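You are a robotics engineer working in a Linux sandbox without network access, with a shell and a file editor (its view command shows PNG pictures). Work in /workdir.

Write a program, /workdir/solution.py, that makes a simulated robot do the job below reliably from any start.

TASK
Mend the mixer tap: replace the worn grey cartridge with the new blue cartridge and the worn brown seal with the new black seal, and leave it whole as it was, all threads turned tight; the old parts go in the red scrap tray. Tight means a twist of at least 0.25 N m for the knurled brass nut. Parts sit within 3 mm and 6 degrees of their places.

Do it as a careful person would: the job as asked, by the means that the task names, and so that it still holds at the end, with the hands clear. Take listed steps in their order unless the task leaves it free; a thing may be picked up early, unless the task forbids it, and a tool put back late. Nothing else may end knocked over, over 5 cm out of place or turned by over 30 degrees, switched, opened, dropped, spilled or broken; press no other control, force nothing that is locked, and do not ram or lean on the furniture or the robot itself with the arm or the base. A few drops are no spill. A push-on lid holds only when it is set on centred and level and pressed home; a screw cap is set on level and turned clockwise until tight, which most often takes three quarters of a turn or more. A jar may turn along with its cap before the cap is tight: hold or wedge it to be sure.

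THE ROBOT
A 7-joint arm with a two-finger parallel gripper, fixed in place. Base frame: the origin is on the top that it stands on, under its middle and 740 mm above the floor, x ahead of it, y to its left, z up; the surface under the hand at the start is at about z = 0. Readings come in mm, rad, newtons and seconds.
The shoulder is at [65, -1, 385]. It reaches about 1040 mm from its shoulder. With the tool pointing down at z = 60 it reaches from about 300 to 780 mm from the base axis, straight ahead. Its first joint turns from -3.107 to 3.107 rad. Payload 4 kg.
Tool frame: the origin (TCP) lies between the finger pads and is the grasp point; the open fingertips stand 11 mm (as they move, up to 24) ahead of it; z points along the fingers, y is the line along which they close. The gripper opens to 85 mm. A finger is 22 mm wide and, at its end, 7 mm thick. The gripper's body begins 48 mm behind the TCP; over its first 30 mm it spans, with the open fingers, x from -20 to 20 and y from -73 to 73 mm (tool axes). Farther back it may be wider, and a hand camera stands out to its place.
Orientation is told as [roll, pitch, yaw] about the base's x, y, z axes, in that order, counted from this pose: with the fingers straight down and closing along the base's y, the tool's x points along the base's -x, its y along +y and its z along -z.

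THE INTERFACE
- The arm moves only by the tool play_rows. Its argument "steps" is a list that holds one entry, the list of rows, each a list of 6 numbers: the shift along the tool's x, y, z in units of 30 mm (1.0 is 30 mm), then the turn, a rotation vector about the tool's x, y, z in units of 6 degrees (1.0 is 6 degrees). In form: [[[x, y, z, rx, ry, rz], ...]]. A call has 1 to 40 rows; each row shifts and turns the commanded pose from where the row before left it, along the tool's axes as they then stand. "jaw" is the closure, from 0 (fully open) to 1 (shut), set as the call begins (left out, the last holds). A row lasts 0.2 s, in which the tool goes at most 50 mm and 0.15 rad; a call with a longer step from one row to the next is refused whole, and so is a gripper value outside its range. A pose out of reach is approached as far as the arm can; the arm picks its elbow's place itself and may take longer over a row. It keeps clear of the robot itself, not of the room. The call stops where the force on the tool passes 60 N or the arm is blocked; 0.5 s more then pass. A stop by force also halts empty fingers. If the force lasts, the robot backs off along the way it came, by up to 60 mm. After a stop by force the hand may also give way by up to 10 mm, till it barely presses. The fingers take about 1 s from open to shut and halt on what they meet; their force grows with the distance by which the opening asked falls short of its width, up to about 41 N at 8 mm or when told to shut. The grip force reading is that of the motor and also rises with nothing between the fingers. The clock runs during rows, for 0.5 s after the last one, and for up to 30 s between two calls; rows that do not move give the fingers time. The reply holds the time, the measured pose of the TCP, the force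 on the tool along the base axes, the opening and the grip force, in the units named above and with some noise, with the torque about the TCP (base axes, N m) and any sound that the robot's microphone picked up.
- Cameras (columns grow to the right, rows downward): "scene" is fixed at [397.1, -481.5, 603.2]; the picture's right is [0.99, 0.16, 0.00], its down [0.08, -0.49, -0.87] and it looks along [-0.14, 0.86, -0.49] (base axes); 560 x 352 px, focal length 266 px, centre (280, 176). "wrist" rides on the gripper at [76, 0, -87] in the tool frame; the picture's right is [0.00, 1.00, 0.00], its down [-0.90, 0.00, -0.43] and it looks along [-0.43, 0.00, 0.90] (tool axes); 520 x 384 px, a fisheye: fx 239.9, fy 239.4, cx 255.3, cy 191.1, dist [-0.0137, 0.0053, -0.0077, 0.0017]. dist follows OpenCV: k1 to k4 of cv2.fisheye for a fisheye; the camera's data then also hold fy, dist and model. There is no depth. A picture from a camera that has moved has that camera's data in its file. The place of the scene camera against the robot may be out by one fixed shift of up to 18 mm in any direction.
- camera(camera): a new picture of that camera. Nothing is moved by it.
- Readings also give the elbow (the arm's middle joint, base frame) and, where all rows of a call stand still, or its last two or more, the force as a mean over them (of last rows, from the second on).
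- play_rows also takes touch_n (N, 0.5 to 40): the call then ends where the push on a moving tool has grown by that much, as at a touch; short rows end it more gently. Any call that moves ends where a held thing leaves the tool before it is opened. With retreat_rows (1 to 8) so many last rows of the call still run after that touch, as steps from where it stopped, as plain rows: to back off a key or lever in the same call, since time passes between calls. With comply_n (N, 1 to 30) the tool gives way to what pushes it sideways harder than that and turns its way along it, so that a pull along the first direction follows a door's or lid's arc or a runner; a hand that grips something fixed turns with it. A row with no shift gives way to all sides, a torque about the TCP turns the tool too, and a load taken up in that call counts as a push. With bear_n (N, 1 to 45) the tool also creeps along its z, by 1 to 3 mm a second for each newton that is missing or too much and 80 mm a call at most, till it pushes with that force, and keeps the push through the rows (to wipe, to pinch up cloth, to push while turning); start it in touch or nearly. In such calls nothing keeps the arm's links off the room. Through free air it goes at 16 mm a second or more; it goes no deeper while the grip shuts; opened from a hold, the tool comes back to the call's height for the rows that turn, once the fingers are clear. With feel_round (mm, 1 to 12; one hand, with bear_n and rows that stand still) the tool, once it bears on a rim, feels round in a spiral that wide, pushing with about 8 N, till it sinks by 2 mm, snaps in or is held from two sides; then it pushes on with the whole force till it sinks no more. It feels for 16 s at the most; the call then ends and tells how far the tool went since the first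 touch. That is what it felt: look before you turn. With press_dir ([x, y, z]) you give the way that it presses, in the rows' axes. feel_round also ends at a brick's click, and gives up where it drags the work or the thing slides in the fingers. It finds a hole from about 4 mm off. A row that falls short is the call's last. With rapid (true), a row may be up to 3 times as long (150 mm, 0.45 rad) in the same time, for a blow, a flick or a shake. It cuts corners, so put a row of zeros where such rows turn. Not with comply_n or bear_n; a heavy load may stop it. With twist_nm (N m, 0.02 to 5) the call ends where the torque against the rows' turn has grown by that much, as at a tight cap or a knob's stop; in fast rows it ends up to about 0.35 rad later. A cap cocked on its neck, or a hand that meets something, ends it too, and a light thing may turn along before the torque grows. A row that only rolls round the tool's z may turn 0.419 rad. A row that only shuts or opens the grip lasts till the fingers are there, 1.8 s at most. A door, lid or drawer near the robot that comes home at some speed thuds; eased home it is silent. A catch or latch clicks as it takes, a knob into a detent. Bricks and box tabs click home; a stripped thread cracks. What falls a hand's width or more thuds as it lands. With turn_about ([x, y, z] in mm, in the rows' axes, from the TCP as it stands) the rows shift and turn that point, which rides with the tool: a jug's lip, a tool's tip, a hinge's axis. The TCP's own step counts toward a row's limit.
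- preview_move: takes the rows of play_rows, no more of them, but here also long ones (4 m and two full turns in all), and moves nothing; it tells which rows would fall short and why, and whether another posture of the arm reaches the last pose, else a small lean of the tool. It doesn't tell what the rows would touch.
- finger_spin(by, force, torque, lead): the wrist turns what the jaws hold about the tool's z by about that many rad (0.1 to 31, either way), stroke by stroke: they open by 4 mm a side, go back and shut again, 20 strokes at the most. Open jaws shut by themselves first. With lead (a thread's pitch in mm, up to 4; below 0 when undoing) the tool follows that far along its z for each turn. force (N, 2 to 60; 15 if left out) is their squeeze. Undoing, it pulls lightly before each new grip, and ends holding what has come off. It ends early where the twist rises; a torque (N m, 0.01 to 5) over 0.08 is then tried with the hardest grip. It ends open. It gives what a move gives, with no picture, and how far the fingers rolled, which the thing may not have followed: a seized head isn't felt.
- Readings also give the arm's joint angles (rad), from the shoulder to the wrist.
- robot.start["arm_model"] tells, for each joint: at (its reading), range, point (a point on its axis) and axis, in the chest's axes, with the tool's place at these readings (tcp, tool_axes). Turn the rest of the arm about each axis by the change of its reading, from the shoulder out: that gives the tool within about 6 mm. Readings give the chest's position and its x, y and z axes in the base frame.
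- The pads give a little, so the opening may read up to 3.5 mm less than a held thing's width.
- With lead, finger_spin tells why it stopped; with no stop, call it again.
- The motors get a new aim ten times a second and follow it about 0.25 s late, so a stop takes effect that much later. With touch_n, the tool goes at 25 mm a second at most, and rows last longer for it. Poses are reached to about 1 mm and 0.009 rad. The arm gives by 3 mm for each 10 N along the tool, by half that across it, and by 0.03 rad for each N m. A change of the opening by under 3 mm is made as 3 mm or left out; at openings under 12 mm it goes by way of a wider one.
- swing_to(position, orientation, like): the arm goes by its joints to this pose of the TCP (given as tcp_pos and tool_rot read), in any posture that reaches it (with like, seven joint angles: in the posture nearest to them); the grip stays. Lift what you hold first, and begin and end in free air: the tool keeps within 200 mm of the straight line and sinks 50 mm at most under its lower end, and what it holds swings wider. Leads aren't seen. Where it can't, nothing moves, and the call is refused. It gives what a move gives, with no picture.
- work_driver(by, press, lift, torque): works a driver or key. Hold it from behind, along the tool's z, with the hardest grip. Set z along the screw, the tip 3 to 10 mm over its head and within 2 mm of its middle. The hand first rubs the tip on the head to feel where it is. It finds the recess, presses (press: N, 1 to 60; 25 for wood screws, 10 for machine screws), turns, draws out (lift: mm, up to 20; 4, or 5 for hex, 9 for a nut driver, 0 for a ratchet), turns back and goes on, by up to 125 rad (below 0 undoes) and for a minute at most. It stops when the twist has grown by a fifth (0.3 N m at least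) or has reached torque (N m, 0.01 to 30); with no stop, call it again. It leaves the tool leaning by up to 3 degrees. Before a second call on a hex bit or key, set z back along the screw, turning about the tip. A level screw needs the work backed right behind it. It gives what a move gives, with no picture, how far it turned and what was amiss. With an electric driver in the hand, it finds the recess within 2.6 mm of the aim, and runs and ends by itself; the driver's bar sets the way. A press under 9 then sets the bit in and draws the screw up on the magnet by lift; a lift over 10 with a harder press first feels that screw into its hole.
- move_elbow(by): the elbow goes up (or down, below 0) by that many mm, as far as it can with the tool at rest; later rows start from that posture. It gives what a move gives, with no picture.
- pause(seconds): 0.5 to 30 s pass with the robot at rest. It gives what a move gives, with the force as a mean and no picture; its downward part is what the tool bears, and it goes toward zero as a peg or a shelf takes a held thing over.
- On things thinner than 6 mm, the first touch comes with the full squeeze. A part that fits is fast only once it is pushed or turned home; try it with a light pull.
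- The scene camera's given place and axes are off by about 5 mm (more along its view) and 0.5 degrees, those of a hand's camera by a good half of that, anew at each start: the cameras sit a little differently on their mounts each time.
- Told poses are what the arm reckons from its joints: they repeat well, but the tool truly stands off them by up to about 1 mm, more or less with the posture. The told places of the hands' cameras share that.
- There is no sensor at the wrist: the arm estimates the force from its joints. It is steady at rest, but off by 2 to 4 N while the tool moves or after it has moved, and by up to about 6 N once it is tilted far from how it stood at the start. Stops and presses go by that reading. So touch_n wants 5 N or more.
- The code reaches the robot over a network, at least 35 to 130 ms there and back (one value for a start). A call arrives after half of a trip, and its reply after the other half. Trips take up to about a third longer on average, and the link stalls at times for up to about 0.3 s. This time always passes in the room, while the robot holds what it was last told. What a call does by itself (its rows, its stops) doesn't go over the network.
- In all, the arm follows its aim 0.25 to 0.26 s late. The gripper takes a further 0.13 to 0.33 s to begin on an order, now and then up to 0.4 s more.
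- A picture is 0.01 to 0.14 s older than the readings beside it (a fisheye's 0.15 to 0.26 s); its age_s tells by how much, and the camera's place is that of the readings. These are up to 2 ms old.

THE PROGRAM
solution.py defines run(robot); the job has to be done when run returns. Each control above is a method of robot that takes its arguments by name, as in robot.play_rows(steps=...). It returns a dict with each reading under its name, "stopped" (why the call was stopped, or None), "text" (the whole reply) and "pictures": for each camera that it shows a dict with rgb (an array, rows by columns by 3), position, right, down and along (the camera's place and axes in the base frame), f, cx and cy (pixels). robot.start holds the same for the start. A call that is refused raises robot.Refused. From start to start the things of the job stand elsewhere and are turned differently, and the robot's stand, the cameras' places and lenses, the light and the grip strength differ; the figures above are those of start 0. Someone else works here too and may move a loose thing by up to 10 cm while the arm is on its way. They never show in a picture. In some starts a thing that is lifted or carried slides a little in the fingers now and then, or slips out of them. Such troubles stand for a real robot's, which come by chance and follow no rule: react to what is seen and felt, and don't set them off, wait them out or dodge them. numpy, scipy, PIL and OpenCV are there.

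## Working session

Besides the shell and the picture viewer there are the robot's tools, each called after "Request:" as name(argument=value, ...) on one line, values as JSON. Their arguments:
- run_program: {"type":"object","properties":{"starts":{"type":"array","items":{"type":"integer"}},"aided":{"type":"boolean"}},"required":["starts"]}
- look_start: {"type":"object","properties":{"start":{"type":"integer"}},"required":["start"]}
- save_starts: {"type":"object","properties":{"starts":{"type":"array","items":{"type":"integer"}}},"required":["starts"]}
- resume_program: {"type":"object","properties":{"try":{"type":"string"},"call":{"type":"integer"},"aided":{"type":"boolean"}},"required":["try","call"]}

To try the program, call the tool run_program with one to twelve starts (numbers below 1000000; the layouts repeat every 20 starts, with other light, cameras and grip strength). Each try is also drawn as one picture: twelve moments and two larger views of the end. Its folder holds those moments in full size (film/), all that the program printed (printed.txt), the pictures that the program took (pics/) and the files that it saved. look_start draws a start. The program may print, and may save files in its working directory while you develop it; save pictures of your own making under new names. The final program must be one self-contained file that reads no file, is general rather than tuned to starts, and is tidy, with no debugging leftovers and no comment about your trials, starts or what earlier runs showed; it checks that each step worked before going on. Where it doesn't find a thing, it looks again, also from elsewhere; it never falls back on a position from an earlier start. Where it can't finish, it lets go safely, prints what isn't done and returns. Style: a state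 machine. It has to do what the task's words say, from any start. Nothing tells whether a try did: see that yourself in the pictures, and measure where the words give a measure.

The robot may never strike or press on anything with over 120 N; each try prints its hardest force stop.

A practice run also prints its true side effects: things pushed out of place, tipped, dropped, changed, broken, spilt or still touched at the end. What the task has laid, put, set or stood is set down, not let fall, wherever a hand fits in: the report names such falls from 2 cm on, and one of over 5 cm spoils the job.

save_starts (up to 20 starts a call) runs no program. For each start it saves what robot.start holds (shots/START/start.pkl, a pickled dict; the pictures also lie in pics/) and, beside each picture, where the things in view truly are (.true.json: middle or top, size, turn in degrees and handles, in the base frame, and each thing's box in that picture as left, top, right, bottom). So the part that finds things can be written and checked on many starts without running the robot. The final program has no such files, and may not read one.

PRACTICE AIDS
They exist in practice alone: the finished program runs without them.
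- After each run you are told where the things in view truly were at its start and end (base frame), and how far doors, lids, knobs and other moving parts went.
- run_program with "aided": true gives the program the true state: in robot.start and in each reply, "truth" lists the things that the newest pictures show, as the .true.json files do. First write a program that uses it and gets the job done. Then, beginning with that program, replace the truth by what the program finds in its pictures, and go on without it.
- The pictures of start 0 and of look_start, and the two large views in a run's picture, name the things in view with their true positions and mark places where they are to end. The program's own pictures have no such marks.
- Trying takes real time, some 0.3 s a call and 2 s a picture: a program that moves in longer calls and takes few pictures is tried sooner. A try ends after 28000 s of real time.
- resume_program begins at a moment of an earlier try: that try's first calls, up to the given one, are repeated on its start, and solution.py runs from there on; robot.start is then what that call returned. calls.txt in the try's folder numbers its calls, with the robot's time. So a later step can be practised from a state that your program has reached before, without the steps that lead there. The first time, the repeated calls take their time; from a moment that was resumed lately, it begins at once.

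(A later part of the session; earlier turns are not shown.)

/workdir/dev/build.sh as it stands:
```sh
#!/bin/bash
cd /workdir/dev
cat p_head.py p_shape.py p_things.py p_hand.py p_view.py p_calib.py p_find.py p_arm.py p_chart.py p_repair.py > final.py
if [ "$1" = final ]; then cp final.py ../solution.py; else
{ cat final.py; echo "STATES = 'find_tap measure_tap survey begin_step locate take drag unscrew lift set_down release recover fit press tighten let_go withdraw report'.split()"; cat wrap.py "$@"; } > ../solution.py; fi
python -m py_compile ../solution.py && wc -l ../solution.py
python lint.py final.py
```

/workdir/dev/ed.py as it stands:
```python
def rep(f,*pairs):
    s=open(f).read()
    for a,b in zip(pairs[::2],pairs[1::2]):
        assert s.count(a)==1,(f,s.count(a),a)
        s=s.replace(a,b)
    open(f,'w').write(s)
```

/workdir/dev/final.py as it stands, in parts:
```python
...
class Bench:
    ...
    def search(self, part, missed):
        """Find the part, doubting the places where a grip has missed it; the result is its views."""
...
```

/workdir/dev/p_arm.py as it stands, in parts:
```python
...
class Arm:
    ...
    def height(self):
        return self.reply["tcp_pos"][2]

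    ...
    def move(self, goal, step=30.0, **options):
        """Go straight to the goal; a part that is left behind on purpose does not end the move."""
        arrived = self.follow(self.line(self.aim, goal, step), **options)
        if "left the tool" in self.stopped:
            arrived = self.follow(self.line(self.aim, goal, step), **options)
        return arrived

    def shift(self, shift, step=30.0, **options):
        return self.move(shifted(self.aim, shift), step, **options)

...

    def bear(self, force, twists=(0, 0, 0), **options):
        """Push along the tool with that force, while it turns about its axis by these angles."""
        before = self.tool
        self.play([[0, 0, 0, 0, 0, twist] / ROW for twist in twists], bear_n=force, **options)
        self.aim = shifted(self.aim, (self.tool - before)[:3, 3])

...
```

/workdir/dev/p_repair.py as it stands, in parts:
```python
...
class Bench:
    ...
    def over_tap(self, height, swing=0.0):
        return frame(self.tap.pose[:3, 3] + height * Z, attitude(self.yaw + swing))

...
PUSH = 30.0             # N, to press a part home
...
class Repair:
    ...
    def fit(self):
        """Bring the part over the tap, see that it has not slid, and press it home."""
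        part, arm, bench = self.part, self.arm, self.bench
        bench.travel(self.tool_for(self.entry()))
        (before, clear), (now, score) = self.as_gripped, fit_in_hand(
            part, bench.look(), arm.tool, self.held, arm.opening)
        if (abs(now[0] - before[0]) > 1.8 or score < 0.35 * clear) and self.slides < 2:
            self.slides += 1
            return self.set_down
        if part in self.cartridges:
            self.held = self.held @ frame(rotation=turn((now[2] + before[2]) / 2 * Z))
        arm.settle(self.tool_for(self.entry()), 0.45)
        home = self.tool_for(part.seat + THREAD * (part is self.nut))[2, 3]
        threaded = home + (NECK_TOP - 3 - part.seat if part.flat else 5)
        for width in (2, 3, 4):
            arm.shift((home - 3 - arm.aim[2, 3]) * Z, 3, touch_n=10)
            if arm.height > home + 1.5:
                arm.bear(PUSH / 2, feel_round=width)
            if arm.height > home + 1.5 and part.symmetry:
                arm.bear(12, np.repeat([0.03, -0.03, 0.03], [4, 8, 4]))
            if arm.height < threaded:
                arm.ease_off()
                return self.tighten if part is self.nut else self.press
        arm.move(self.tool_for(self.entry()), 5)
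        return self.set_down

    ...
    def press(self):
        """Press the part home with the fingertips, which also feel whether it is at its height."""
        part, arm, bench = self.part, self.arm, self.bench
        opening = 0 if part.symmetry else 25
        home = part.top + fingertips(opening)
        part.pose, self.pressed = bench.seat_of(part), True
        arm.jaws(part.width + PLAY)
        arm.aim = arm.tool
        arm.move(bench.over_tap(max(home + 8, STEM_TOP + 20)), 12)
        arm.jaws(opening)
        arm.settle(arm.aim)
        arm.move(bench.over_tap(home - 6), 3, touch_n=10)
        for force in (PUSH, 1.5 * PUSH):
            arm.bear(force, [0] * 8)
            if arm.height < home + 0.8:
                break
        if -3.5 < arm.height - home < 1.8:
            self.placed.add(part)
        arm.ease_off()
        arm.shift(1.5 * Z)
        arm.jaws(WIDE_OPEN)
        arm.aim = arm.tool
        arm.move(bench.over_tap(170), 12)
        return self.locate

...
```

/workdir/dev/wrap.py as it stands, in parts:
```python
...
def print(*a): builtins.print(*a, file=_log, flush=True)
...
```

```bash
cd /workdir/dev; python - <<'E'
def rd(d):
    L=[l.split() for l in open(f'../runs/{d}/calls.txt')]; t=0; out=[]
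    for l in L:
        out.append((int(l[0]), round(float(l[1])-t,1), l[3][0])); t=float(l[1])
    return out
a=rd('041_start315')
for r in ('043','045','046','047','048','049','053','057','058','059','060'):
    b=rd(r+'_start315')
    print(r, [(x[0],x[1],y[1]) for x,y in zip(a,b) if abs(x[1]-y[1])>0.15])
E
awk '/^PRESS \[shroud/,/^PRESS \[handle/' ../runs/054_start315/log.txt | grep -v "^    T" | cut -c1-220
```

```text
043 []
045 [(62, 2.5, 2.3), (65, 1.4, 1.2), (85, 1.2, 1.4), (100, 1.9, 2.1), (110, 2.8, 3.0), (112, 3.6, 2.8), (113, 2.2, 1.4), (116, 1.7, 1.9), (118, 1.1, 1.4), (124, 2.1, 1.9), (129, 1.9, 1.7), (133, 1.8, 2.1), (143, 4.2, 4.0), (148, 1.2, 1.4), (151, 1.2, 1.4), (158, 2.4, 2.2), (159, 1.5, 0.9), (168, 4.1, 4.3), (174, 1.1, 1.3), (175, 1.6, 1.4), (179, 2.1, 1.4), (180, 1.6, 0.8), (189, 1.4, 1.9), (194, 2.1, 1.9), (195, 3.9, 3.6), (203, 2.0, 1.8), (220, 3.6, 3.4), (225, 1.6, 1.2), (227, 1.8, 2.0), (238, 1.2, 1.4), (246, 1.4, 1.6), (258, 1.6, 1.4), (270, 2.4, 2.2), (282, 2.3, 1.6), (286, 1.9, 2.1), (294, 1.5, 1.7), (299, 3.9, 2.8), (303, 2.5, 1.6), (310, 14.3, 17.2), (313, 1.4, 1.2), (314, 3.2, 2.9)]
046 [(314, 3.2, 0.5), (325, 2.5, 2.3), (331, 2.8, 2.6), (333, 2.5, 2.3), (337, 1.6, 1.8), (354, 1.9, 1.3)]
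047 [(363, 1.8, -1.7), (378, 1.7, 1.9), (389, 3.1, 2.9), (391, 2.3, 1.9), (392, 2.9, 3.3), (394, 3.1, 2.9), (398, 1.4, 1.2), (401, 1.7, 2.3), (407, 2.9, 4.0), (409, 2.8, 3.0), (413, 1.4, 1.2), (417, 1.9, 2.6), (418, 2.9, 3.1), (419, 1.4, 1.9), (422, 1.9, 2.1), (423, 2.9, 3.4), (424, 1.4, 1.6), (427, 1.9, 2.2), (433, 1.0, 1.2), (439, 2.8, 1.5), (440, 1.2, 1.4), (442, 1.6, 1.4), (444, 2.1, 2.6)]
048 [(444, 2.1, 1.9), (445, 1.2, 1.4), (450, 0.9, 1.1), (454, 2.0, 2.2), (475, 5.2, 5.6), (477, 1.4, 1.2), (479, 1.4, 1.6), (480, 2.2, 2.0), (481, 2.2, 2.7)]
049 [(481, 2.2, 3.1), (482, 1.0, 1.3), (484, 1.8, 1.6), (498, 4.8, 4.1), (502, 1.7, 1.9)]
053 [(314, 3.2, 0.5), (325, 2.5, 2.3), (331, 2.8, 2.6), (333, 2.5, 2.3), (337, 1.6, 1.8), (354, 1.9, 1.3)]
057 []
058 []
059 []
060 [(496, 5.6, 6.4), (498, 4.8, 4.1)]
PRESS [shroud] call 478 t 771.8
    .479 play_ 1 {'jaw': 0.24} t 773.1 [ 0.3  0.1 95.8] L0.2 F [0.2, -0.9, -1.0] Tz 0.11 w 65.7 q [-0.   0.5 -1.8] 
    .480 play_ 5  t 774.7 [ -0.6   0.1 145.1] L0.3 F [0.2, 0.9, -1.8] Tz -0.18 w 65.7 q [-0.   0.6 -1.8] 
    .481 play_ 1 {'jaw': 0.71} t 776.1 [ -0.6   0.2 144.9] L0.3 F [-1.0, -0.7, -0.7] Tz -0.12 w 25.5 q [-0.   0.6 -1.8] 
    .482 play_ 7 {'touch_n': 10} t 778.4 [ -0.1   0.2 129.6] L0.2 F [0.7, -0.4, 1.0] Tz 0.01 w 20.4 q [-0.   0.6 -1.8] stopped in row 7: the force on the tool changed by as much as was aske
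    .483 play_ 8 {'bear_n': 30.0} t 781.0 [  1.8   0.  128.9] L0.2 F [-4.2, 3.0, 29.9] Tz 0.01 w 24.3 q [-0.   0.6 -1.8] 
    .484 play_ 3  t 782.8 [  0.3   0.1 129.2] L0.2 F [0.5, -0.3, 4.3] Tz -0.09 w 25.2 q [ 0.   0.6 -1.8] 
    .485 play_ 1  t 783.6 [ -0.7  -0.2 129.2] L0.3 F [1.4, -0.2, 2.2] Tz -0.09 w 25.5 q [ 0.   0.6 -1.8] 
    .486 play_ 1  t 784.5 [ -0.2  -0.1 130.6] L0.3 F [0.8, -0.4, 0.0] Tz -0.21 w 25.5 q [ 0.   0.6 -1.8] 
    .487 play_ 1 {'jaw': 0.0} t 786.0 [ -0.2   0.1 130.4] L0.3 F [0.5, 0.0, -0.1] Tz -0.2 w 84.9 q [ 0.   0.6 -1.8] 
    .488 play_ 4  t 787.6 [ -0.2  -0.6 170.4] L0.3 F [0.5, 0.1, -0.6] Tz -0.12 w 84.9 q [ 0.   0.7 -1.7] 
LOCATE [shroud] call 488 t 787.6
    .489 play_ 1 {'jaw': 0.0} t 788.4 [ -0.3  -0.6 170. ] L0.3 F [0.5, 0.0, -0.5] Tz -0.12 w 84.9 q [ 0.   0.7 -1.7] 
    .490 play_ 1  t 789.2 [ -0.3  -0.6 170.1] L0.3 F [0.6, 0.1, -0.7] Tz -0.12 w 84.9 q [ 0.   0.7 -1.7] 
   L[is_seated] shroud 0.34 <[ 0.2  0.3 69.8] tilt 0 yaw -0>
  is_seated() -> True p491 0.1s
The shroud is fitted.
BEGIN_STEP [handle] call 491 t 789.2
LOCATE [handle] call 491 t 789.2
    .492 play_ 1 {'jaw': 0.0} t 790.1 [ -0.3  -0.6 170.1] L0.3 F [0.4, 0.0, -0.5] Tz -0.12 w 84.9 q [ 0.   0.7 -1.7] 
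    .493 play_ 13  t 793.4 [-237.1   61.7  143.8] L0.3 F [-0.4, -0.4, -0.3] Tz 0.2 w 84.9 q [-0.2  0.2 -1.1] 
    .494 play_ 1  t 794.3 [-236.9   61.6  144.2] L0.4 F [-0.5, -0.5, -0.2] Tz 0.2 w 84.9 q [-0.2  0.2 -1.1] 
    .496 play_ 5  t 796.0 [-141.9   62.   144.6] L0.2 F [-0.6, 0.5, -0.6] Tz 0.09 w 84.9 q [-0.4  0.4 -0.9] 
    .497 play_ 1  t 796.8 [-142.4   61.8  144.2] L0.2 F [0.0, -0.2, 0.4] Tz 0.08 w 84.9 q [-0.4  0.4 -0.9] 
  examine(handle) -> (0.45 <[-125.2   48.9   25. ] tilt 180 yaw 63>) p498 3.1s
  truth - mine [0.5 0.8 0.5] tilt 180 yaw 12.0 12
TAKE [handle] call 498 t 796.8
  choose_grip() -> Grip<[-126.7   43.1   31.8] tilt 154 yaw -105> w42+14.0 up[-1.   0.1  0.1] p498 0.3s
    .499 play_ 1 {'jaw': 0.34} t 801.7 [-142.4   61.8  144.2] L0.2 F [0.1, -0.2, 0.3] Tz 0.09 w 56.1 q [-0.4  0.4 -0.9] 
    .500 play_ 19  t 806.1 [-130.8   26.1   67.7] L26.0 F [-0.4, -0.3, 0.4] Tz -0.11 w 56.1 q [-0.6 -0.2 -1.6] 
    .501 play_ 1  t 806.9 [-131.2   26.2   67.4] L26.0 F [-0.1, 0.4, 0.2] Tz -0.11 w 56.1 q [-0.6 -0.2 -1.6] 
   L[take] handle 0.36 <[-125.3   48.6   25. ] tilt 180 yaw 61>
    .503 play_ 8 {'touch_n': 12} t 809.3 [-126.9   42.9   31.5] L26.0 F [0.3, 1.2, -0.2] Tz 0.09 w 56.1 q [-0.5 -0.3 -1.6] 
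    .504 play_ 1 {'jaw': 1.0} t 811.1 [-126.8   43.    32. ] L26.0 F [0.9, 0.8, 3.0] Tz -0.16 w 41.1 q [-0.5 -0.3 -1.6] 
LIFT [handle] call 504 t 811.1
SET_DOWN [handle] call 504 t 811.1
      preview None
    .506 play_ 24  t 816.8 [ -27.8 -248.9   94.5] L0.3 F [0.0, -0.1, -1.5] Tz -0.07 w 41.1 q [ 0.   0.5 -1.9] 
    .507 play_ 1  t 817.6 [ -28.4 -248.7   94.5] L0.3 F [-0.3, -1.0, -2.0] Tz -0.02 w 41.1 q [ 0.   0.5 -1.9] 
  is_bare True 0.00 open 0.70 p508
    .509 play_ 11  t 820.5 [ -25.4 -289.2   37.5] L69.1 F [-1.8, -2.2, 0.7] Tz -0.43 w 41.1 q [ 0.5  1.7 -2.3] 
    .510 play_ 12 {'touch_n': 7} t 822.9 [ -24.7 -289.2   26.9] L69.1 F [-2.1, -1.2, 2.0] Tz -0.22 w 41.1 q [ 0.5  1.7 -2.3] stopped in row 9: the force on the tool changed by as much as was aske
RELEASE [handle] call 510 t 822.9
    .511 play_ 1 {'jaw': 0.34} t 824.1 [ -24.7 -289.2   26.8] L69.1 F [-1.6, -1.3, 1.9] Tz -0.21 w 56.4 q [ 0.5  1.7 -2.3] 
    .512 play_ 4  t 825.5 [   1.2 -267.    40.4] L69.1 F [-2.6, -2.6, 0.5] Tz -0.58 w 56.4 q [ 0.5  1.8 -2.3] 
LOCATE [handle] call 512 t 825.5
    .513 play_ 1 {'jaw': 0.0} t 826.9 [   2.  -267.    40.6] L69.1 F [-3.0, -3.4, 1.0] Tz -0.69 w 85.2 q [ 0.5  1.8 -2.3] 
    .514 play_ 16  t 830.7 [ -59.7 -195.2  125.4] L0.4 F [0.5, -0.8, -0.6] Tz 0.01 w 85.2 q [-0.1  0.5 -1.4] 
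    .515 play_ 1  t 831.5 [ -59.4 -195.4  125.2] L0.3 F [0.2, -1.1, -0.4] Tz -0.02 w 85.2 q [-0.1  0.5 -1.4] 
    .517 play_ 3  t 832.8 [ -59.6 -291.1  124.4] L0.4 F [-0.2, 0.1, 0.2] Tz 0.02 w 85.2 q [-0.1  0.5 -1.2] 
    .518 play_ 1  t 833.6 [ -59.7 -290.4  124.6] L0.3 F [0.7, 0.2, 0.4] Tz 0.01 w 85.2 q [-0.1  0.5 -1.2] 
    .520 play_ 12  t 840.1 [-101.  -279.8  124.9] L0.1 F [0.8, -1.3, -0.1] Tz -0.07 w 85.2 q [-0.5  0.6 -0.1] 
    .521 play_ 1  t 840.9 [-100.6 -280.   125.2] L0.1 F [1.2, -1.2, -0.2] Tz -0.07 w 85.2 q [-0.5  0.6 -0.1] 
    .523 play_ 3  t 842.2 [ -21.1 -279.2  125. ] L0.2 F [-0.8, 0.5, -0.6] Tz -0.08 w 85.2 q [-0.5  0.7 -0.1] 
    .524 play_ 1  t 843.0 [ -20.8 -279.5  125.3] L0.1 F [-0.2, 0.1, -0.9] Tz -0.05 w 85.2 q [-0.5  0.7 -0.1] 
  examine(handle) -> (0.25 <[ -31.3 -294.3   21.2] tilt 90 yaw -50>) p525 12.2s
  truth - mine [-0.4 -0.  -0.8] tilt 90 yaw -99.0 -101
TAKE [handle] call 525 t 843.0
  choose_grip() -> Grip<[ -40.8 -302.4   54.5] tilt 180 yaw -50> w25.0+14.0 up[0. 0. 1.] p525 0.1s
    .526 play_ 1 {'jaw': 0.54} t 853.4 [ -20.8 -279.5  125.3] L0.1 F [-0.2, -0.1, -0.5] Tz -0.07 w 39.3 q [-0.5  0.7 -0.1] 
    .527 play_ 7  t 855.4 [ -40.1 -302.6   93.9] L0.2 F [0.6, -1.1, 0.0] Tz 0.03 w 39.3 q [-0.3  0.6 -0.7] 
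    .528 swing   t 858.2 [ -41.  -302.2   94.4] L0.2 F [-0.4, -0.1, -0.4] Tz -0.1 w 39.3 q [ 0.2  0.5 -0.1] 
    .529 play_ 1  t 859.0 [ -41.1 -302.3   94.3] L0.2 F [-0.6, -0.4, -0.6] Tz -0.1 w 39.3 q [ 0.2  0.5 -0.1] 
   L[take] handle 0.36 <[ -30.6 -294.6   21.2] tilt 90 yaw -50>
    .531 play_ 9 {'touch_n': 12} t 861.5 [ -40.8 -302.2   54.8] L0.2 F [-0.5, -0.9, 0.3] Tz 0.15 w 39.3 q [ 0.2  0.5 -0.1] 
    .532 play_ 1 {'jaw': 1.0} t 862.9 [ -40.8 -302.3   55. ] L0.2 F [-0.5, -0.9, 0.1] Tz 0.15 w 25.2 q [ 0.2  0.5 -0.1] 
LIFT [handle] call 532 t 862.9
SET_DOWN [handle] call 532 t 862.9
      preview None
    .534 play_ 6  t 864.9 [ -50.2 -265.6  107.5] L0.2 F [-0.1, -1.1, -2.0] Tz -0.05 w 25.2 q [ 0.2  0.5 -0.2] 
    .535 play_ 1  t 865.7 [ -50.1 -265.7  107.1] L0.1 F [-0.1, -1.3, -2.0] Tz -0.05 w 25.2 q [ 0.2  0.5 -0.2] 
  is_bare True 0.00 open 1.00 p536
    .537 play_ 10  t 868.4 [  23.8 -300.7   51. ] L60.2 F [-1.2, -2.6, 0.2] Tz -0.4 w 25.2 q [ 0.7  1.7 -0.7] 
    .538 play_ 12 {'touch_n': 7} t 871.0 [  24.  -300.8   38.3] L60.3 F [-2.3, -2.1, 1.6] Tz -0.38 w 25.2 q [ 0.7  1.7 -0.7] stopped in row 10: the force on the tool changed by as much as was ask
RELEASE [handle] call 538 t 871.0
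    .539 play_ 1 {'jaw': 0.54} t 872.2 [  23.9 -300.8   38.2] L60.3 F [-1.4, -2.4, 1.0] Tz -0.39 w 39.3 q [ 0.7  1.7 -0.7] 
    .540 play_ 2  t 873.2 [  39.  -288.    49.4] L60.3 F [-2.7, -2.5, 0.0] Tz -0.55 w 39.3 q [ 0.7  1.8 -0.7] 
LOCATE [handle] call 540 t 873.2
    .541 play_ 1 {'jaw': 0.0} t 874.8 [  39.2 -287.9   49.4] L60.3 F [-2.6, -2.5, 0.1] Tz -0.55 w 85.2 q [ 0.7  1.8 -0.7] 
    .542 play_ 15  t 878.4 [ -20.4 -214.9  125.2] L0.2 F [-0.3, -1.3, -0.7] Tz -0.23 w 85.2 q [ 0.4  0.6 -0.8] 
    .543 play_ 1  t 879.2 [ -20.4 -215.   125.1] L0.2 F [-0.4, -0.8, -0.7] Tz -0.23 w 85.2 q [ 0.4  0.6 -0.8] 
    .545 play_ 3  t 880.5 [ -21.3 -310.   124.9] L0.3 F [-0.6, 0.1, -0.5] Tz -0.06 w 85.2 q [ 0.4  0.7 -0.6] 
    .546 play_ 1  t 881.3 [ -20.  -309.6  124.8] L0.1 F [-0.4, -0.9, -0.4] Tz -0.18 w 85.2 q [ 0.4  0.7 -0.6] 
  examine(handle) -> (0.58 <[  11.9 -312.6    0. ] tilt 0 yaw -132>) p547 2.9s
  truth - mine [ 0.7 -0.3  0.5] tilt 0 yaw 177.0 177
TAKE [handle] call 547 t 881.3
  choose_grip() -> Grip<[  11.9 -312.6   25.2] tilt 180 yaw 123> w42+14.0 up[0. 0. 1.] p547 0.2s
    .548 play_ 1 {'jaw': 0.34} t 885.7 [ -20.  -309.6  124.9] L0.1 F [-0.6, -0.7, -0.6] Tz -0.17 w 56.4 q [ 0.4  0.7 -0.6] 
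    .549 play_ 28  t 891.9 [  11.8 -312.5   65.2] L0.1 F [0.7, 0.2, 1.0] Tz 0.1 w 56.4 q [-0.5  0.7  2.1] 
    .550 move_  {'by': 300} t 893.4 [  11.8 -312.7   65.4] L0.1 F [0.3, 0.1, -0.1] Tz -0.12 w 56.4 q [-0.3  0.6  2.3] out of reach, approached as far as the arm can: row 1
    .551 swing   t 894.7 [  12.  -312.8   65.1] L0.1 F [0.0, 0.7, -1.1] Tz -0.05 w 56.4 q [-0.1  0.6  2.5] 
    .552 play_ 1  t 895.5 [  11.8 -312.7   65. ] L0.1 F [-0.2, 0.9, -1.1] Tz -0.05 w 56.4 q [-0.1  0.6  2.4] 
   L[take] handle 0.63 <[  11.9 -312.1    0. ] tilt 0 yaw -132>
    .554 play_ 9 {'touch_n': 12} t 898.1 [  11.8 -313.    25.4] L0.1 F [1.1, -1.1, 0.1] Tz 0.03 w 56.4 q [-0.1  0.5  2.4] 
    .555 play_ 1 {'jaw': 1.0} t 900.0 [  11.8 -313.    25.4] L0.1 F [0.9, -1.1, 0.2] Tz 0.03 w 41.7 q [-0.1  0.5  2.4] 
LIFT [handle] call 555 t 900.0
    .556 play_ 1  t 900.8 [  11.8 -313.    25.4] L0.1 F [1.0, -1.1, 0.1] Tz 0.03 w 41.7 q [-0.1  0.5  2.4] 
  fit_in_hand() -> ([0.25, 0.26, -0.0] 0.48) p557 0.0s
FIT [handle] call 557 t 900.8
    .558 play_ 33  t 908.1 [  1.   -0.1 157.6] L0.2 F [-0.1, -0.3, -1.3] Tz -0.07 w 41.1 q [ 1.   0.9 -1.2] 
    .559 play_ 1  t 908.9 [  0.9  -0.1 157.5] L0.2 F [0.1, -0.2, -1.0] Tz -0.06 w 41.1 q [ 1.   0.9 -1.2] 
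  fit_in_hand() -> ([-1.4, -1.3, -0.04] 0.34) p560 0.0s
    .561 play_ 1  t 909.9 [ -0.5   0.8 157.6] L0.2 F [1.1, -0.9, -2.0] Tz -0.08 w 41.1 q [ 1.   1.  -1.2] 
    .562 play_ 1  t 910.6 [  0.1   0.9 157.4] L0.2 F [1.0, -0.5, -2.0] Tz -0.18 w 41.1 q [ 1.   0.9 -1.2] 
    .563 play_ 10 {'touch_n': 10} t 913.6 [  0.5   0.4 132.7] L0.2 F [0.3, -0.9, 0.9] Tz 0.1 w 41.1 q [ 1.   0.9 -1.2] stopped in row 10: the force on the tool changed by as much as was ask
PRESS [handle] call 563 t 913.6
```

Request:
resume_program(try="043_start315", call=482)

```text
start 315: the program ran to its end; ended at 750 s after 0 calls; force stops 0; side effects: wj tap shroud is still touched; picture: runs/063_start315/film.png
truly, at the start (base frame, mm): new blue cartridge middle [170.0, -235.0, 40.0], turned -69.0 degrees; new black seal middle [150.0, -181.0, 8.0], turned -69.0 degrees; chrome shroud middle [401.0, -294.0, 87.0], turned -51.0 degrees; mixer handle middle [376.0, -313.0, 119.0], turned -51.0 degrees; red scrap tray top [504.0, -454.0, 4.0], turned -51.0 degrees; tap leaflet middle [509.0, -138.0, 133.0], turned -55.0 degrees; basin mixer box middle [297.0, 251.0, 30.0], turned -48.0 degrees
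truly, at the end (base frame, mm): new blue cartridge middle [401.0, -294.0, 89.0], turned -50.0 degrees; chrome shroud middle [401.0, -295.0, 87.0], turned -42.0 degrees; mixer handle middle [307.0, -242.0, 13.0], turned 9.0 degrees; worn grey cartridge middle [509.0, -476.0, 40.0], turned -54.0 degrees; worn brown seal middle [503.0, -426.0, 8.0], turned -40.0 degrees; red scrap tray top [504.0, -455.0, 4.0], turned -51.0 degrees; tap leaflet middle [509.0, -138.0, 133.0], turned -55.0 degrees; red scrap tray middle [504.0, -455.0, 8.0], turned -51.0 degrees; spares tray middle [160.0, -207.0, 8.0], turned -69.0 degrees
clock: 749.9; tcp_pos: [400.4, -295.1, 129.1]; tool_rot: [-0.001, -0.002, 0.675]; ft_force: [0.3, -0.7, 1.6]; ft_torque: [0.29, 0.09, -0.04]; width: 25.2; finger_force: 0.3; joint angles: [-0.675, 0.717, 0.063, 1.843, -0.077, 0.581, -1.677]; elbow: [272.9, -177.0, 701.2]; joints allow a turn about the tool's z of: [2.269, -5.76]; chest position: [0.2, -0.0, 384.9]; chest axes: [[1.0, 0.0, 0.0], [0.0, 1.0, 0.0], [0.0, 0.0, 1.0]]; stopped in row 2: the held thing left the tool; the commanded pose is now the measured one
```

```bash
cd /workdir/dev; cat > z5.py <<'E'
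import sys
def rd(d):
    L=[l.split() for l in open(f'../runs/{d}/calls.txt')]; t=0; out=[]
    for l in L:
        out.append((int(l[0]), round(float(l[1])-t,1), l[3][0])); t=float(l[1])
    return out
a=rd('041_start315')
for r in sys.argv[1:]:
    b=rd(r+'_start315')
    print(r, [(x[0],x[1],y[1]) for x,y in zip(a,b) if abs(x[1]-y[1])>0.05][:8])
E
python z5.py 063
```

```text
063 [(481, 2.2, 3.1), (482, 1.0, 1.3)]
```

Request:
resume_program(try="058_start315", call=480)

```text
start 315: the program ran to its end; ended at 746 s after 0 calls; force stops 1, the hardest at 170 N; side effects: wj tap shroud is still touched; picture: runs/064_start315/film.png
truly, at the start (base frame, mm): new blue cartridge middle [170.0, -235.0, 40.0], turned -69.0 degrees; new black seal middle [150.0, -181.0, 8.0], turned -69.0 degrees; chrome shroud middle [401.0, -294.0, 87.0], turned -51.0 degrees; mixer handle middle [376.0, -313.0, 119.0], turned -51.0 degrees; red scrap tray top [504.0, -454.0, 4.0], turned -51.0 degrees; tap leaflet middle [509.0, -138.0, 133.0], turned -55.0 degrees; basin mixer box middle [297.0, 251.0, 30.0], turned -48.0 degrees
truly, at the end (base frame, mm): new blue cartridge middle [400.0, -294.0, 89.0], turned -53.0 degrees; chrome shroud middle [400.0, -295.0, 87.0], turned -51.0 degrees; mixer handle middle [307.0, -241.0, 13.0], turned 9.0 degrees; worn grey cartridge middle [510.0, -476.0, 40.0], turned -53.0 degrees; worn brown seal middle [505.0, -430.0, 8.0], turned -49.0 degrees; red scrap tray top [505.0, -455.0, 4.0], turned -51.0 degrees; tap leaflet middle [509.0, -138.0, 133.0], turned -55.0 degrees; red scrap tray middle [505.0, -455.0, 8.0], turned -51.0 degrees; spares tray middle [160.0, -207.0, 8.0], turned -69.0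 degrees
clock: 745.5; tcp_pos: [400.3, -293.7, 129.2]; tool_rot: [-0.005, 0.002, 0.67]; ft_force: [-0.6, -0.2, 1.9]; ft_torque: [0.12, -0.07, 0.12]; width: 25.5; finger_force: 0.1; joint angles: [-0.773, 0.721, -0.087, 1.847, 0.11, 0.574, -1.857]; elbow: [254.9, -197.0, 701.2]; joints allow a turn about the tool's z of: [2.269, -5.76]; chest position: [0.2, -0.0, 384.9]; chest axes: [[1.0, 0.0, 0.0], [0.0, 1.0, 0.0], [0.0, 0.0, 1.0]]; stops so far: 1, the hardest at 170 N; stopped in row 7: the force on the tool changed by as much as was asked; the commanded pose now lies on the row's line, as far along as the tool got
```

```bash
cd /workdir/dev; python z5.py 064
```

```text
064 []
```

Request:
resume_program(try="058_start315", call=443)

```text
start 315: the program ran to its end; ended at 698 s after 0 calls; force stops 0; side effects: wj tap nut is still touched; picture: runs/065_start315/film.png
truly, at the start (base frame, mm): new blue cartridge middle [170.0, -235.0, 40.0], turned -69.0 degrees; new black seal middle [150.0, -181.0, 8.0], turned -69.0 degrees; chrome shroud middle [401.0, -294.0, 87.0], turned -51.0 degrees; mixer handle middle [376.0, -313.0, 119.0], turned -51.0 degrees; red scrap tray top [504.0, -454.0, 4.0], turned -51.0 degrees; tap leaflet middle [509.0, -138.0, 133.0], turned -55.0 degrees; basin mixer box middle [297.0, 251.0, 30.0], turned -48.0 degrees
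truly, at the end (base frame, mm): new blue cartridge middle [401.0, -294.0, 89.0], turned -51.0 degrees; chrome shroud middle [382.0, -463.0, 19.0], turned -51.0 degrees; mixer handle middle [307.0, -241.0, 13.0], turned 9.0 degrees; knurled brass nut middle [401.0, -294.0, 85.0], turned -53.0 degrees; worn grey cartridge middle [510.0, -476.0, 40.0], turned -53.0 degrees; worn brown seal middle [505.0, -430.0, 8.0], turned -49.0 degrees; red scrap tray top [505.0, -455.0, 4.0], turned -51.0 degrees; tap leaflet middle [509.0, -138.0, 133.0], turned -55.0 degrees; red scrap tray middle [505.0, -455.0, 8.0], turned -51.0 degrees; spares tray middle [160.0, -207.0, 8.0], turned -69.0 degrees
clock: 697.9; tcp_pos: [399.3, -294.5, 124.3]; tool_rot: [-0.001, 0.0, 0.67]; ft_force: [0.1, -0.4, 0.1]; ft_torque: [0.2, 0.19, 0.16]; width: 25.5; finger_force: 0.1; joint angles: [-0.803, 0.735, -0.127, 1.843, 0.159, 0.571, -1.897]; elbow: [251.9, -206.0, 698.2]; joints allow a turn about the tool's z of: [2.269, -5.934]; chest position: [0.2, -0.0, 384.9]; chest axes: [[1.0, 0.0, 0.0], [0.0, 1.0, 0.0], [0.0, 0.0, 1.0]]; stopped in row 9: the force on the tool changed by as much as was asked; the commanded pose now lies on the row's line, as far along as the tool got
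```

```bash
cd /workdir/dev; python z5.py 065
```

```text
065 []
```

Request:
resume_program(try="058_start315", call=474)

```text
start 315: the program ran to its end; ended at 733 s after 0 calls; force stops 1, the hardest at 170 N; side effects: wj tap shroud is still touched; picture: runs/066_start315/film.png
truly, at the start (base frame, mm): new blue cartridge middle [170.0, -235.0, 40.0], turned -69.0 degrees; new black seal middle [150.0, -181.0, 8.0], turned -69.0 degrees; chrome shroud middle [401.0, -294.0, 87.0], turned -51.0 degrees; mixer handle middle [376.0, -313.0, 119.0], turned -51.0 degrees; red scrap tray top [504.0, -454.0, 4.0], turned -51.0 degrees; tap leaflet middle [509.0, -138.0, 133.0], turned -55.0 degrees; basin mixer box middle [297.0, 251.0, 30.0], turned -48.0 degrees
truly, at the end (base frame, mm): chrome shroud middle [400.0, -294.0, 150.0], turned -51.0 degrees; mixer handle middle [307.0, -241.0, 13.0], turned 9.0 degrees; knurled brass nut middle [401.0, -294.0, 85.0], turned -50.0 degrees; worn grey cartridge middle [510.0, -476.0, 40.0], turned -53.0 degrees; worn brown seal middle [505.0, -430.0, 8.0], turned -49.0 degrees; red scrap tray top [505.0, -455.0, 4.0], turned -51.0 degrees; tap leaflet middle [509.0, -138.0, 133.0], turned -55.0 degrees; red scrap tray middle [505.0, -455.0, 8.0], turned -51.0 degrees; spares tray middle [160.0, -207.0, 8.0], turned -69.0 degrees
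clock: 732.9; tcp_pos: [399.6, -293.7, 160.0]; tool_rot: [0.002, 0.0, 0.675]; ft_force: [0.2, -1.8, -0.2]; ft_torque: [0.45, -0.01, 0.08]; width: 50.7; finger_force: 32.8; joint angles: [-0.764, 0.66, -0.072, 1.824, 0.07, 0.663, -1.812]; elbow: [241.9, -182.0, 718.2]; joints allow a turn about the tool's z of: [2.269, -5.76]; chest position: [0.2, -0.0, 384.9]; chest axes: [[1.0, 0.0, 0.0], [0.0, 1.0, 0.0], [0.0, 0.0, 1.0]]; stops so far: 1, the hardest at 170 N
```

```bash
cd /workdir/dev; python z5.py 066
```

```text
066 []
```

Request:
resume_program(try="058_start315", call=444)

```text
start 315: the program ran to its end; ended at 700 s after 0 calls; force stops 0; side effects: wj tap nut is still touched; picture: runs/067_start315/film.png
truly, at the start (base frame, mm): new blue cartridge middle [170.0, -235.0, 40.0], turned -69.0 degrees; new black seal middle [150.0, -181.0, 8.0], turned -69.0 degrees; chrome shroud middle [401.0, -294.0, 87.0], turned -51.0 degrees; mixer handle middle [376.0, -313.0, 119.0], turned -51.0 degrees; red scrap tray top [504.0, -454.0, 4.0], turned -51.0 degrees; tap leaflet middle [509.0, -138.0, 133.0], turned -55.0 degrees; basin mixer box middle [297.0, 251.0, 30.0], turned -48.0 degrees
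truly, at the end (base frame, mm): new blue cartridge middle [401.0, -294.0, 89.0], turned -51.0 degrees; chrome shroud middle [382.0, -463.0, 19.0], turned -51.0 degrees; mixer handle middle [307.0, -241.0, 13.0], turned 9.0 degrees; knurled brass nut middle [401.0, -294.0, 85.0], turned -53.0 degrees; worn grey cartridge middle [510.0, -476.0, 40.0], turned -53.0 degrees; worn brown seal middle [505.0, -430.0, 8.0], turned -49.0 degrees; red scrap tray top [505.0, -455.0, 4.0], turned -51.0 degrees; tap leaflet middle [509.0, -138.0, 133.0], turned -55.0 degrees; red scrap tray middle [505.0, -455.0, 8.0], turned -51.0 degrees; spares tray middle [160.0, -207.0, 8.0], turned -69.0 degrees
clock: 700.0; tcp_pos: [399.5, -294.7, 124.2]; tool_rot: [0.0, 0.0, 0.67]; ft_force: [-6.7, 4.2, 29.3]; mean force: [-5.62, 2.81, 25.93]; ft_torque: [0.53, 0.27, 0.07]; width: 23.1; finger_force: 10.1; joint angles: [-0.801, 0.737, -0.126, 1.84, 0.155, 0.576, -1.894]; elbow: [252.0, -206.0, 697.1]; joints allow a turn about the tool's z of: [2.269, -5.934]; chest position: [0.1, 0.1, 384.9]; chest axes: [[1.0, 0.0, 0.0004], [0.0, 1.0, -0.0003], [-0.0004, 0.0003, 1.0]]
```

Request:
resume_program(try="058_start315", call=447)

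```text
start 315: the program ran to its end; ended at 704 s after 0 calls; force stops 1, the hardest at 170 N; side effects: none; picture: runs/068_start315/film.png
truly, at the start (base frame, mm): new blue cartridge middle [170.0, -235.0, 40.0], turned -69.0 degrees; new black seal middle [150.0, -181.0, 8.0], turned -69.0 degrees; chrome shroud middle [401.0, -294.0, 87.0], turned -51.0 degrees; mixer handle middle [376.0, -313.0, 119.0], turned -51.0 degrees; red scrap tray top [504.0, -454.0, 4.0], turned -51.0 degrees; tap leaflet middle [509.0, -138.0, 133.0], turned -55.0 degrees; basin mixer box middle [297.0, 251.0, 30.0], turned -48.0 degrees
truly, at the end (base frame, mm): new blue cartridge middle [400.0, -294.0, 89.0], turned -53.0 degrees; chrome shroud middle [382.0, -463.0, 19.0], turned -51.0 degrees; mixer handle middle [307.0, -241.0, 13.0], turned 9.0 degrees; knurled brass nut middle [401.0, -294.0, 85.0], turned -50.0 degrees; worn grey cartridge middle [510.0, -476.0, 40.0], turned -53.0 degrees; worn brown seal middle [505.0, -430.0, 8.0], turned -49.0 degrees; red scrap tray top [505.0, -455.0, 4.0], turned -51.0 degrees; tap leaflet middle [509.0, -138.0, 133.0], turned -55.0 degrees; red scrap tray middle [505.0, -455.0, 8.0], turned -51.0 degrees; spares tray middle [160.0, -207.0, 8.0], turned -69.0 degrees
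clock: 703.8; tcp_pos: [398.9, -298.9, 130.4]; tool_rot: [-0.014, -0.007, 0.668]; ft_force: [-0.2, -0.7, -1.5]; mean force: [0.28, -0.04, -1.07]; ft_torque: [0.24, -0.05, 0.0]; width: 85.2; finger_force: 0.1; joint angles: [-0.812, 0.721, -0.124, 1.847, 0.145, 0.569, -1.874]; elbow: [246.0, -205.0, 702.1]; joints allow a turn about the tool's z of: [2.269, -5.76]; chest position: [0.2, -0.0, 384.9]; chest axes: [[1.0, 0.0, 0.0], [0.0, 1.0, 0.0], [0.0, 0.0, 1.0]]; stops so far: 1, the hardest at 170 N
```

Request:
resume_program(try="058_start315", call=445)

```text
start 315: the program ran to its end; ended at 701 s after 0 calls; force stops 1, the hardest at 170 N; side effects: wj tap cartridge is still touched; picture: runs/069_start315/film.png
truly, at the start (base frame, mm): new blue cartridge middle [170.0, -235.0, 40.0], turned -69.0 degrees; new black seal middle [150.0, -181.0, 8.0], turned -69.0 degrees; chrome shroud middle [401.0, -294.0, 87.0], turned -51.0 degrees; mixer handle middle [376.0, -313.0, 119.0], turned -51.0 degrees; red scrap tray top [504.0, -454.0, 4.0], turned -51.0 degrees; tap leaflet middle [509.0, -138.0, 133.0], turned -55.0 degrees; basin mixer box middle [297.0, 251.0, 30.0], turned -48.0 degrees
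truly, at the end (base frame, mm): new blue cartridge middle [400.0, -294.0, 89.0], turned -53.0 degrees; chrome shroud middle [382.0, -463.0, 19.0], turned -51.0 degrees; mixer handle middle [307.0, -241.0, 13.0], turned 9.0 degrees; knurled brass nut middle [401.0, -294.0, 85.0], turned -50.0 degrees; worn grey cartridge middle [510.0, -476.0, 40.0], turned -53.0 degrees; worn brown seal middle [505.0, -430.0, 8.0], turned -49.0 degrees; red scrap tray top [505.0, -455.0, 4.0], turned -51.0 degrees; tap leaflet middle [509.0, -138.0, 133.0], turned -55.0 degrees; red scrap tray middle [505.0, -455.0, 8.0], turned -51.0 degrees; spares tray middle [160.0, -207.0, 8.0], turned -69.0 degrees
clock: 701.2; tcp_pos: [400.2, -299.6, 130.1]; tool_rot: [-0.008, -0.005, 0.67]; ft_force: [0.3, -0.8, 3.3]; ft_torque: [0.06, 0.16, 0.02]; width: 25.2; finger_force: 0.1; joint angles: [-0.812, 0.724, -0.126, 1.836, 0.145, 0.581, -1.874]; elbow: [247.9, -206.0, 700.2]; joints allow a turn about the tool's z of: [2.269, -5.76]; chest position: [0.2, -0.0, 384.9]; chest axes: [[1.0, 0.0, 0.0], [0.0, 1.0, 0.0], [0.0, 0.0, 1.0]]; stops so far: 1, the hardest at 170 N; stopped in row 3: the force on the tool passed its limit at 170 N (the readings are from after the stop); the commanded pose is now the measured one
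```

```bash
cd /workdir; cat dev/p_hand.py; grep -nE "^LIFT|^UNSCREW" runs/054_start320/log.txt | head -8; cat > solution.py <<'E'
def run(robot):
    for i in range(14):
        r = robot.play_rows(steps=[[[0, 0, -0.5 / 30, 0, 0, 0], [0] * 6, [0] * 6, [0] * 6]])
        print(r["tcp_pos"][2], r["mean force"][2], r.get("sound"), end="; ")
E
cd dev; python - <<'E'
import glob,re,collections,numpy as np
D=collections.defaultdict(list)
for f in sorted(glob.glob('../runs/0[3-5]*/log.txt')):
    cur=None
    for l in open(f):
        m=re.match(r'([A-Z_]+) \[(.*?)\]',l)
        if m: cur=m.group(2) if m.group(1)=='PRESS' else None; seq=[]; 
        if m and cur: D[cur].append(seq)
        if cur and ('touch_n' in l or 'bear_n' in l):
            z=float(re.search(r't [\d.]+ \[(.*?)\]',l).group(1).split()[2]); w=float(re.search(r' w ([\d.]+)',l).group(1)); seq.append((z,w))
for k,v in D.items():
    v=[s for s in v if len(s)>1]
    t=np.array([s[0][0] for s in v]); b=np.array([s[1][0] for s in v]); w=np.array([s[1][1] for s in v])
    print(k,len(v),'touch',np.percentile(t,[0,5,50,95,100]).round(1),'bear',np.percentile(b,[0,5,50,95,100]).round(1),'w',np.percentile(w,[0,5,50,95,100]).round(1),'second push',sum(len(s)>2 for s in v))
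E
```

```text
# ---------------------------------------------------------------- the hand

DOWN = np.diag([-1.0, 1.0, -1.0])      # the tool's axes with the fingers straight down, at yaw 0
CAMERA = np.array([76.0, 0.0, -87.0])  # in the tool's frame
WIDE_OPEN = 85.0


def fingertips(opening):
    """How far the fingertips stand ahead of the TCP; they swing on an arc as they close."""
    return 11.8 + 0.922 * (math.sqrt(57.1 ** 2 - (opening / 2 - 4.9) ** 2) - 43)


def finger_boxes(opening):
    """Pads, fingers, links and palm as boxes (two corners) in the tool's frame."""
    pad, tip = opening / 2, fingertips(opening)
    half = [((-11, pad, tip - 18), (11, pad + 8, tip)),
            ((-12, pad, tip - 42), (12, pad + 15, tip - 18)),
            ((-19, pad + 2, tip - 62), (19, pad + 31, tip - 42)),
            ((-20, 0, -80), (20, max(pad + 31, 60), -48))]
    return half + [((low[0], -high[1], low[2]), (high[0], -low[1], high[2])) for low, high in half]


@cache
def hand_points(opening):
    """Points all over the hand, its camera and the wrist, in the tool's frame."""
    fingers = Shape(boxes=finger_boxes(opening), step=4)
    body = Shape([(0, 51, -350, -79)], [((-38, -62, -150), (38, 62, -80)),
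                                         ((38, -24, -130), (100, 24, -72))], step=10)
    return np.vstack([fingers.hull, body.hull])
53:LIFT [handle] call 48 t 70.1
92:LIFT [shroud] call 72 t 106.2
131:UNSCREW [nut] call 97 t 139.3
175:LIFT [nut] call 140 t 228.7
214:LIFT [pressure ring] call 165 t 264.2
254:LIFT [worn seal] call 191 t 296.9
298:LIFT [worn cartridge] call 219 t 336.5
348:LIFT [new cartridge] call 249 t 380.8
new cartridge 30 touch [148.1 148.2 148.8 149.7 149.9] bear [148.1 148.5 148.8 149.7 149.8] w [0. 0. 0. 0. 0.] second push 0
new seal 30 touch [114.3 114.5 127.2 135.8 137.9] bear [113.1 113.4 114.3 115.3 136.8] w [25.5 25.6 26.5 27.6 36.9] second push 1
pressure ring 30 touch [120.9 121.2 121.7 122.5 122.6] bear [119.  120.4 121.4 122.5 122.6] w [21.9 22.  23.8 29.9 32.4] second push 0
nut 30 touch [123.8 124.2 124.6 125.4 125.8] bear [123.8 124.1 124.6 125.4 125.8] w [21.9 22.  23.6 25.5 26.8] second push 0
shroud 29 touch [128.5 129.1 129.5 130.3 130.6] bear [127.9 128.3 129.4 130.2 130.3] w [22.3 22.6 23.6 28.6 31.3] second push 0
handle 46 touch [154.9 155.3 155.8 156.3 156.5] bear [154.8 155.2 155.6 156.2 156.3] w [0. 0. 0. 0. 0.] second push 0
```

Request:
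resume_program(try="054_start320", call=72)

```text
start 320: the program ran to its end; ended at 126 s after 14 calls; force stops 0; side effects: wj tap shroud is still touched; picture: runs/070_start320/film.png
truly, at the start (base frame, mm): new blue cartridge middle [293.0, 247.0, 40.0], turned 29.0 degrees; new black seal middle [242.0, 219.0, 8.0], turned 29.0 degrees; chrome shroud middle [328.0, 449.0, 87.0], turned 41.0 degrees; mixer handle middle [348.0, 425.0, 119.0], turned 41.0 degrees; red scrap tray top [485.0, 557.0, 4.0], turned 41.0 degrees; tap leaflet middle [234.0, 643.0, 133.0], turned 26.0 degrees; spares tray middle [267.0, 232.0, 8.0], turned 29.0 degrees; red scrap tray middle [485.0, 557.0, 8.0], turned 41.0 degrees
truly, at the end (base frame, mm): new blue cartridge middle [293.0, 247.0, 40.0], turned 29.0 degrees; new black seal middle [242.0, 219.0, 8.0], turned 29.0 degrees; chrome shroud middle [327.0, 448.0, 93.0], turned 41.0 degrees; mixer handle middle [263.0, 339.0, 13.0], turned 70.0 degrees; knurled brass nut middle [328.0, 449.0, 85.0], turned 41.0 degrees; worn grey cartridge middle [328.0, 449.0, 89.0], turned 41.0 degrees; red scrap tray top [485.0, 557.0, 4.0], turned 41.0 degrees; tap leaflet middle [234.0, 643.0, 133.0], turned 26.0 degrees; red scrap tray middle [485.0, 557.0, 8.0], turned 41.0 degrees; spares tray middle [267.0, 232.0, 8.0], turned 29.0 degrees
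97.4 0.86 None; 98.3 0.01 None; 98.2 -0.03 None; 99.3 -0.63 None; 99.3 -0.67 None; 99.8 -1.39 None; 99.8 -1.38 None; 100.7 -1.45 None; 101.6 -1.42 None; 101.6 -1.43 None; 102.5 -1.47 None; 102.5 -1.5 None; 103.3 -1.59 None; 103.3 -1.59 None;
```

Request:
resume_program(try="054_start320", call=48)

```text
start 320: the program ran to its end; ended at 90 s after 14 calls; force stops 0; side effects: wj tap lever is still touched; picture: runs/071_start320/film.png
truly, at the start (base frame, mm): new blue cartridge middle [293.0, 247.0, 40.0], turned 29.0 degrees; new black seal middle [242.0, 219.0, 8.0], turned 29.0 degrees; chrome shroud middle [328.0, 449.0, 87.0], turned 41.0 degrees; mixer handle middle [348.0, 425.0, 119.0], turned 41.0 degrees; red scrap tray top [485.0, 557.0, 4.0], turned 41.0 degrees; tap leaflet middle [234.0, 643.0, 133.0], turned 26.0 degrees; spares tray middle [267.0, 232.0, 8.0], turned 29.0 degrees; red scrap tray middle [485.0, 557.0, 8.0], turned 41.0 degrees
truly, at the end (base frame, mm): new blue cartridge middle [293.0, 247.0, 40.0], turned 29.0 degrees; new black seal middle [242.0, 219.0, 8.0], turned 29.0 degrees; chrome shroud middle [328.0, 449.0, 87.0], turned 41.0 degrees; mixer handle middle [348.0, 425.0, 126.0], turned 41.0 degrees; red scrap tray top [485.0, 557.0, 4.0], turned 41.0 degrees; tap leaflet middle [234.0, 643.0, 133.0], turned 26.0 degrees; red scrap tray middle [485.0, 557.0, 8.0], turned 41.0 degrees; spares tray middle [267.0, 232.0, 8.0], turned 29.0 degrees
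132.0 0.45 None; 131.9 0.47 None; 132.6 0.03 None; 133.3 -0.22 None; 133.9 -1.38 None; 134.5 -1.43 None; 134.4 -1.46 None; 135.2 -1.64 None; 135.6 -1.67 None; 136.2 -1.8 None; 137.0 -1.86 None; 137.5 -1.97 None; 137.4 -2.09 None; 138.3 -2.26 None;
```

```bash
cd /workdir/dev; cat ed.py; python - <<'E'
from ed import rep
rep('p_arm.py', '''    def bear(self, force''', '''    def feel_down(self, home, beyond):
        """Go slowly down to a touch at the height home; one higher up counts once it is felt again."""
        for _ in range(4):
            before = self.height
            self.shift((home - beyond - self.aim[2, 3]) * Z, 3, touch_n=10)
            if not home + 1.5 < self.height < before - 1.5:
                break

    def bear(self, force''')
rep('p_repair.py', '''            arm.shift((home - 3 - arm.aim[2, 3]) * Z, 3, touch_n=10)
''', '''            arm.feel_down(home, 3)
''')
rep('p_repair.py', '''        """Press the part home with the fingertips, which also feel whether it is at its height."""
        part, arm, bench = self.part, self.arm, self.bench
        opening = 0 if part.symmetry else 25
''', '''        """Feel with the fingertips whether the part is at its height, and press it home if need be.

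        They keep well outside a part's hole, at whose edge they could wedge.
        """
        part, arm, bench = self.part, self.arm, self.bench
        opening = 0 if part.symmetry else min(part.width - 7, 30)
''')
rep('p_repair.py', '''        arm.move(bench.over_tap(home - 6), 3, touch_n=10)
        for force in (PUSH, 1.5 * PUSH):
            arm.bear(force, [0] * 8)
            if arm.height < home + 0.8:
                break
''', '''        arm.feel_down(home, 6)
        for force, anyway in ((PUSH, part.soft), (1.5 * PUSH, False)):
            if anyway or (arm.height > home + 0.8 and part is not self.nut):
                arm.bear(force, [0] * 8)
''')
E
./build.sh
```

```text
def rep(f,*pairs):
    s=open(f).read()
    for a,b in zip(pairs[::2],pairs[1::2]):
        assert s.count(a)==1,(f,s.count(a),a)
        s=s.replace(a,b)
    open(f,'w').write(s)
2032 ../solution.py
unused globals set()
unused attrs set()
long lines []
```

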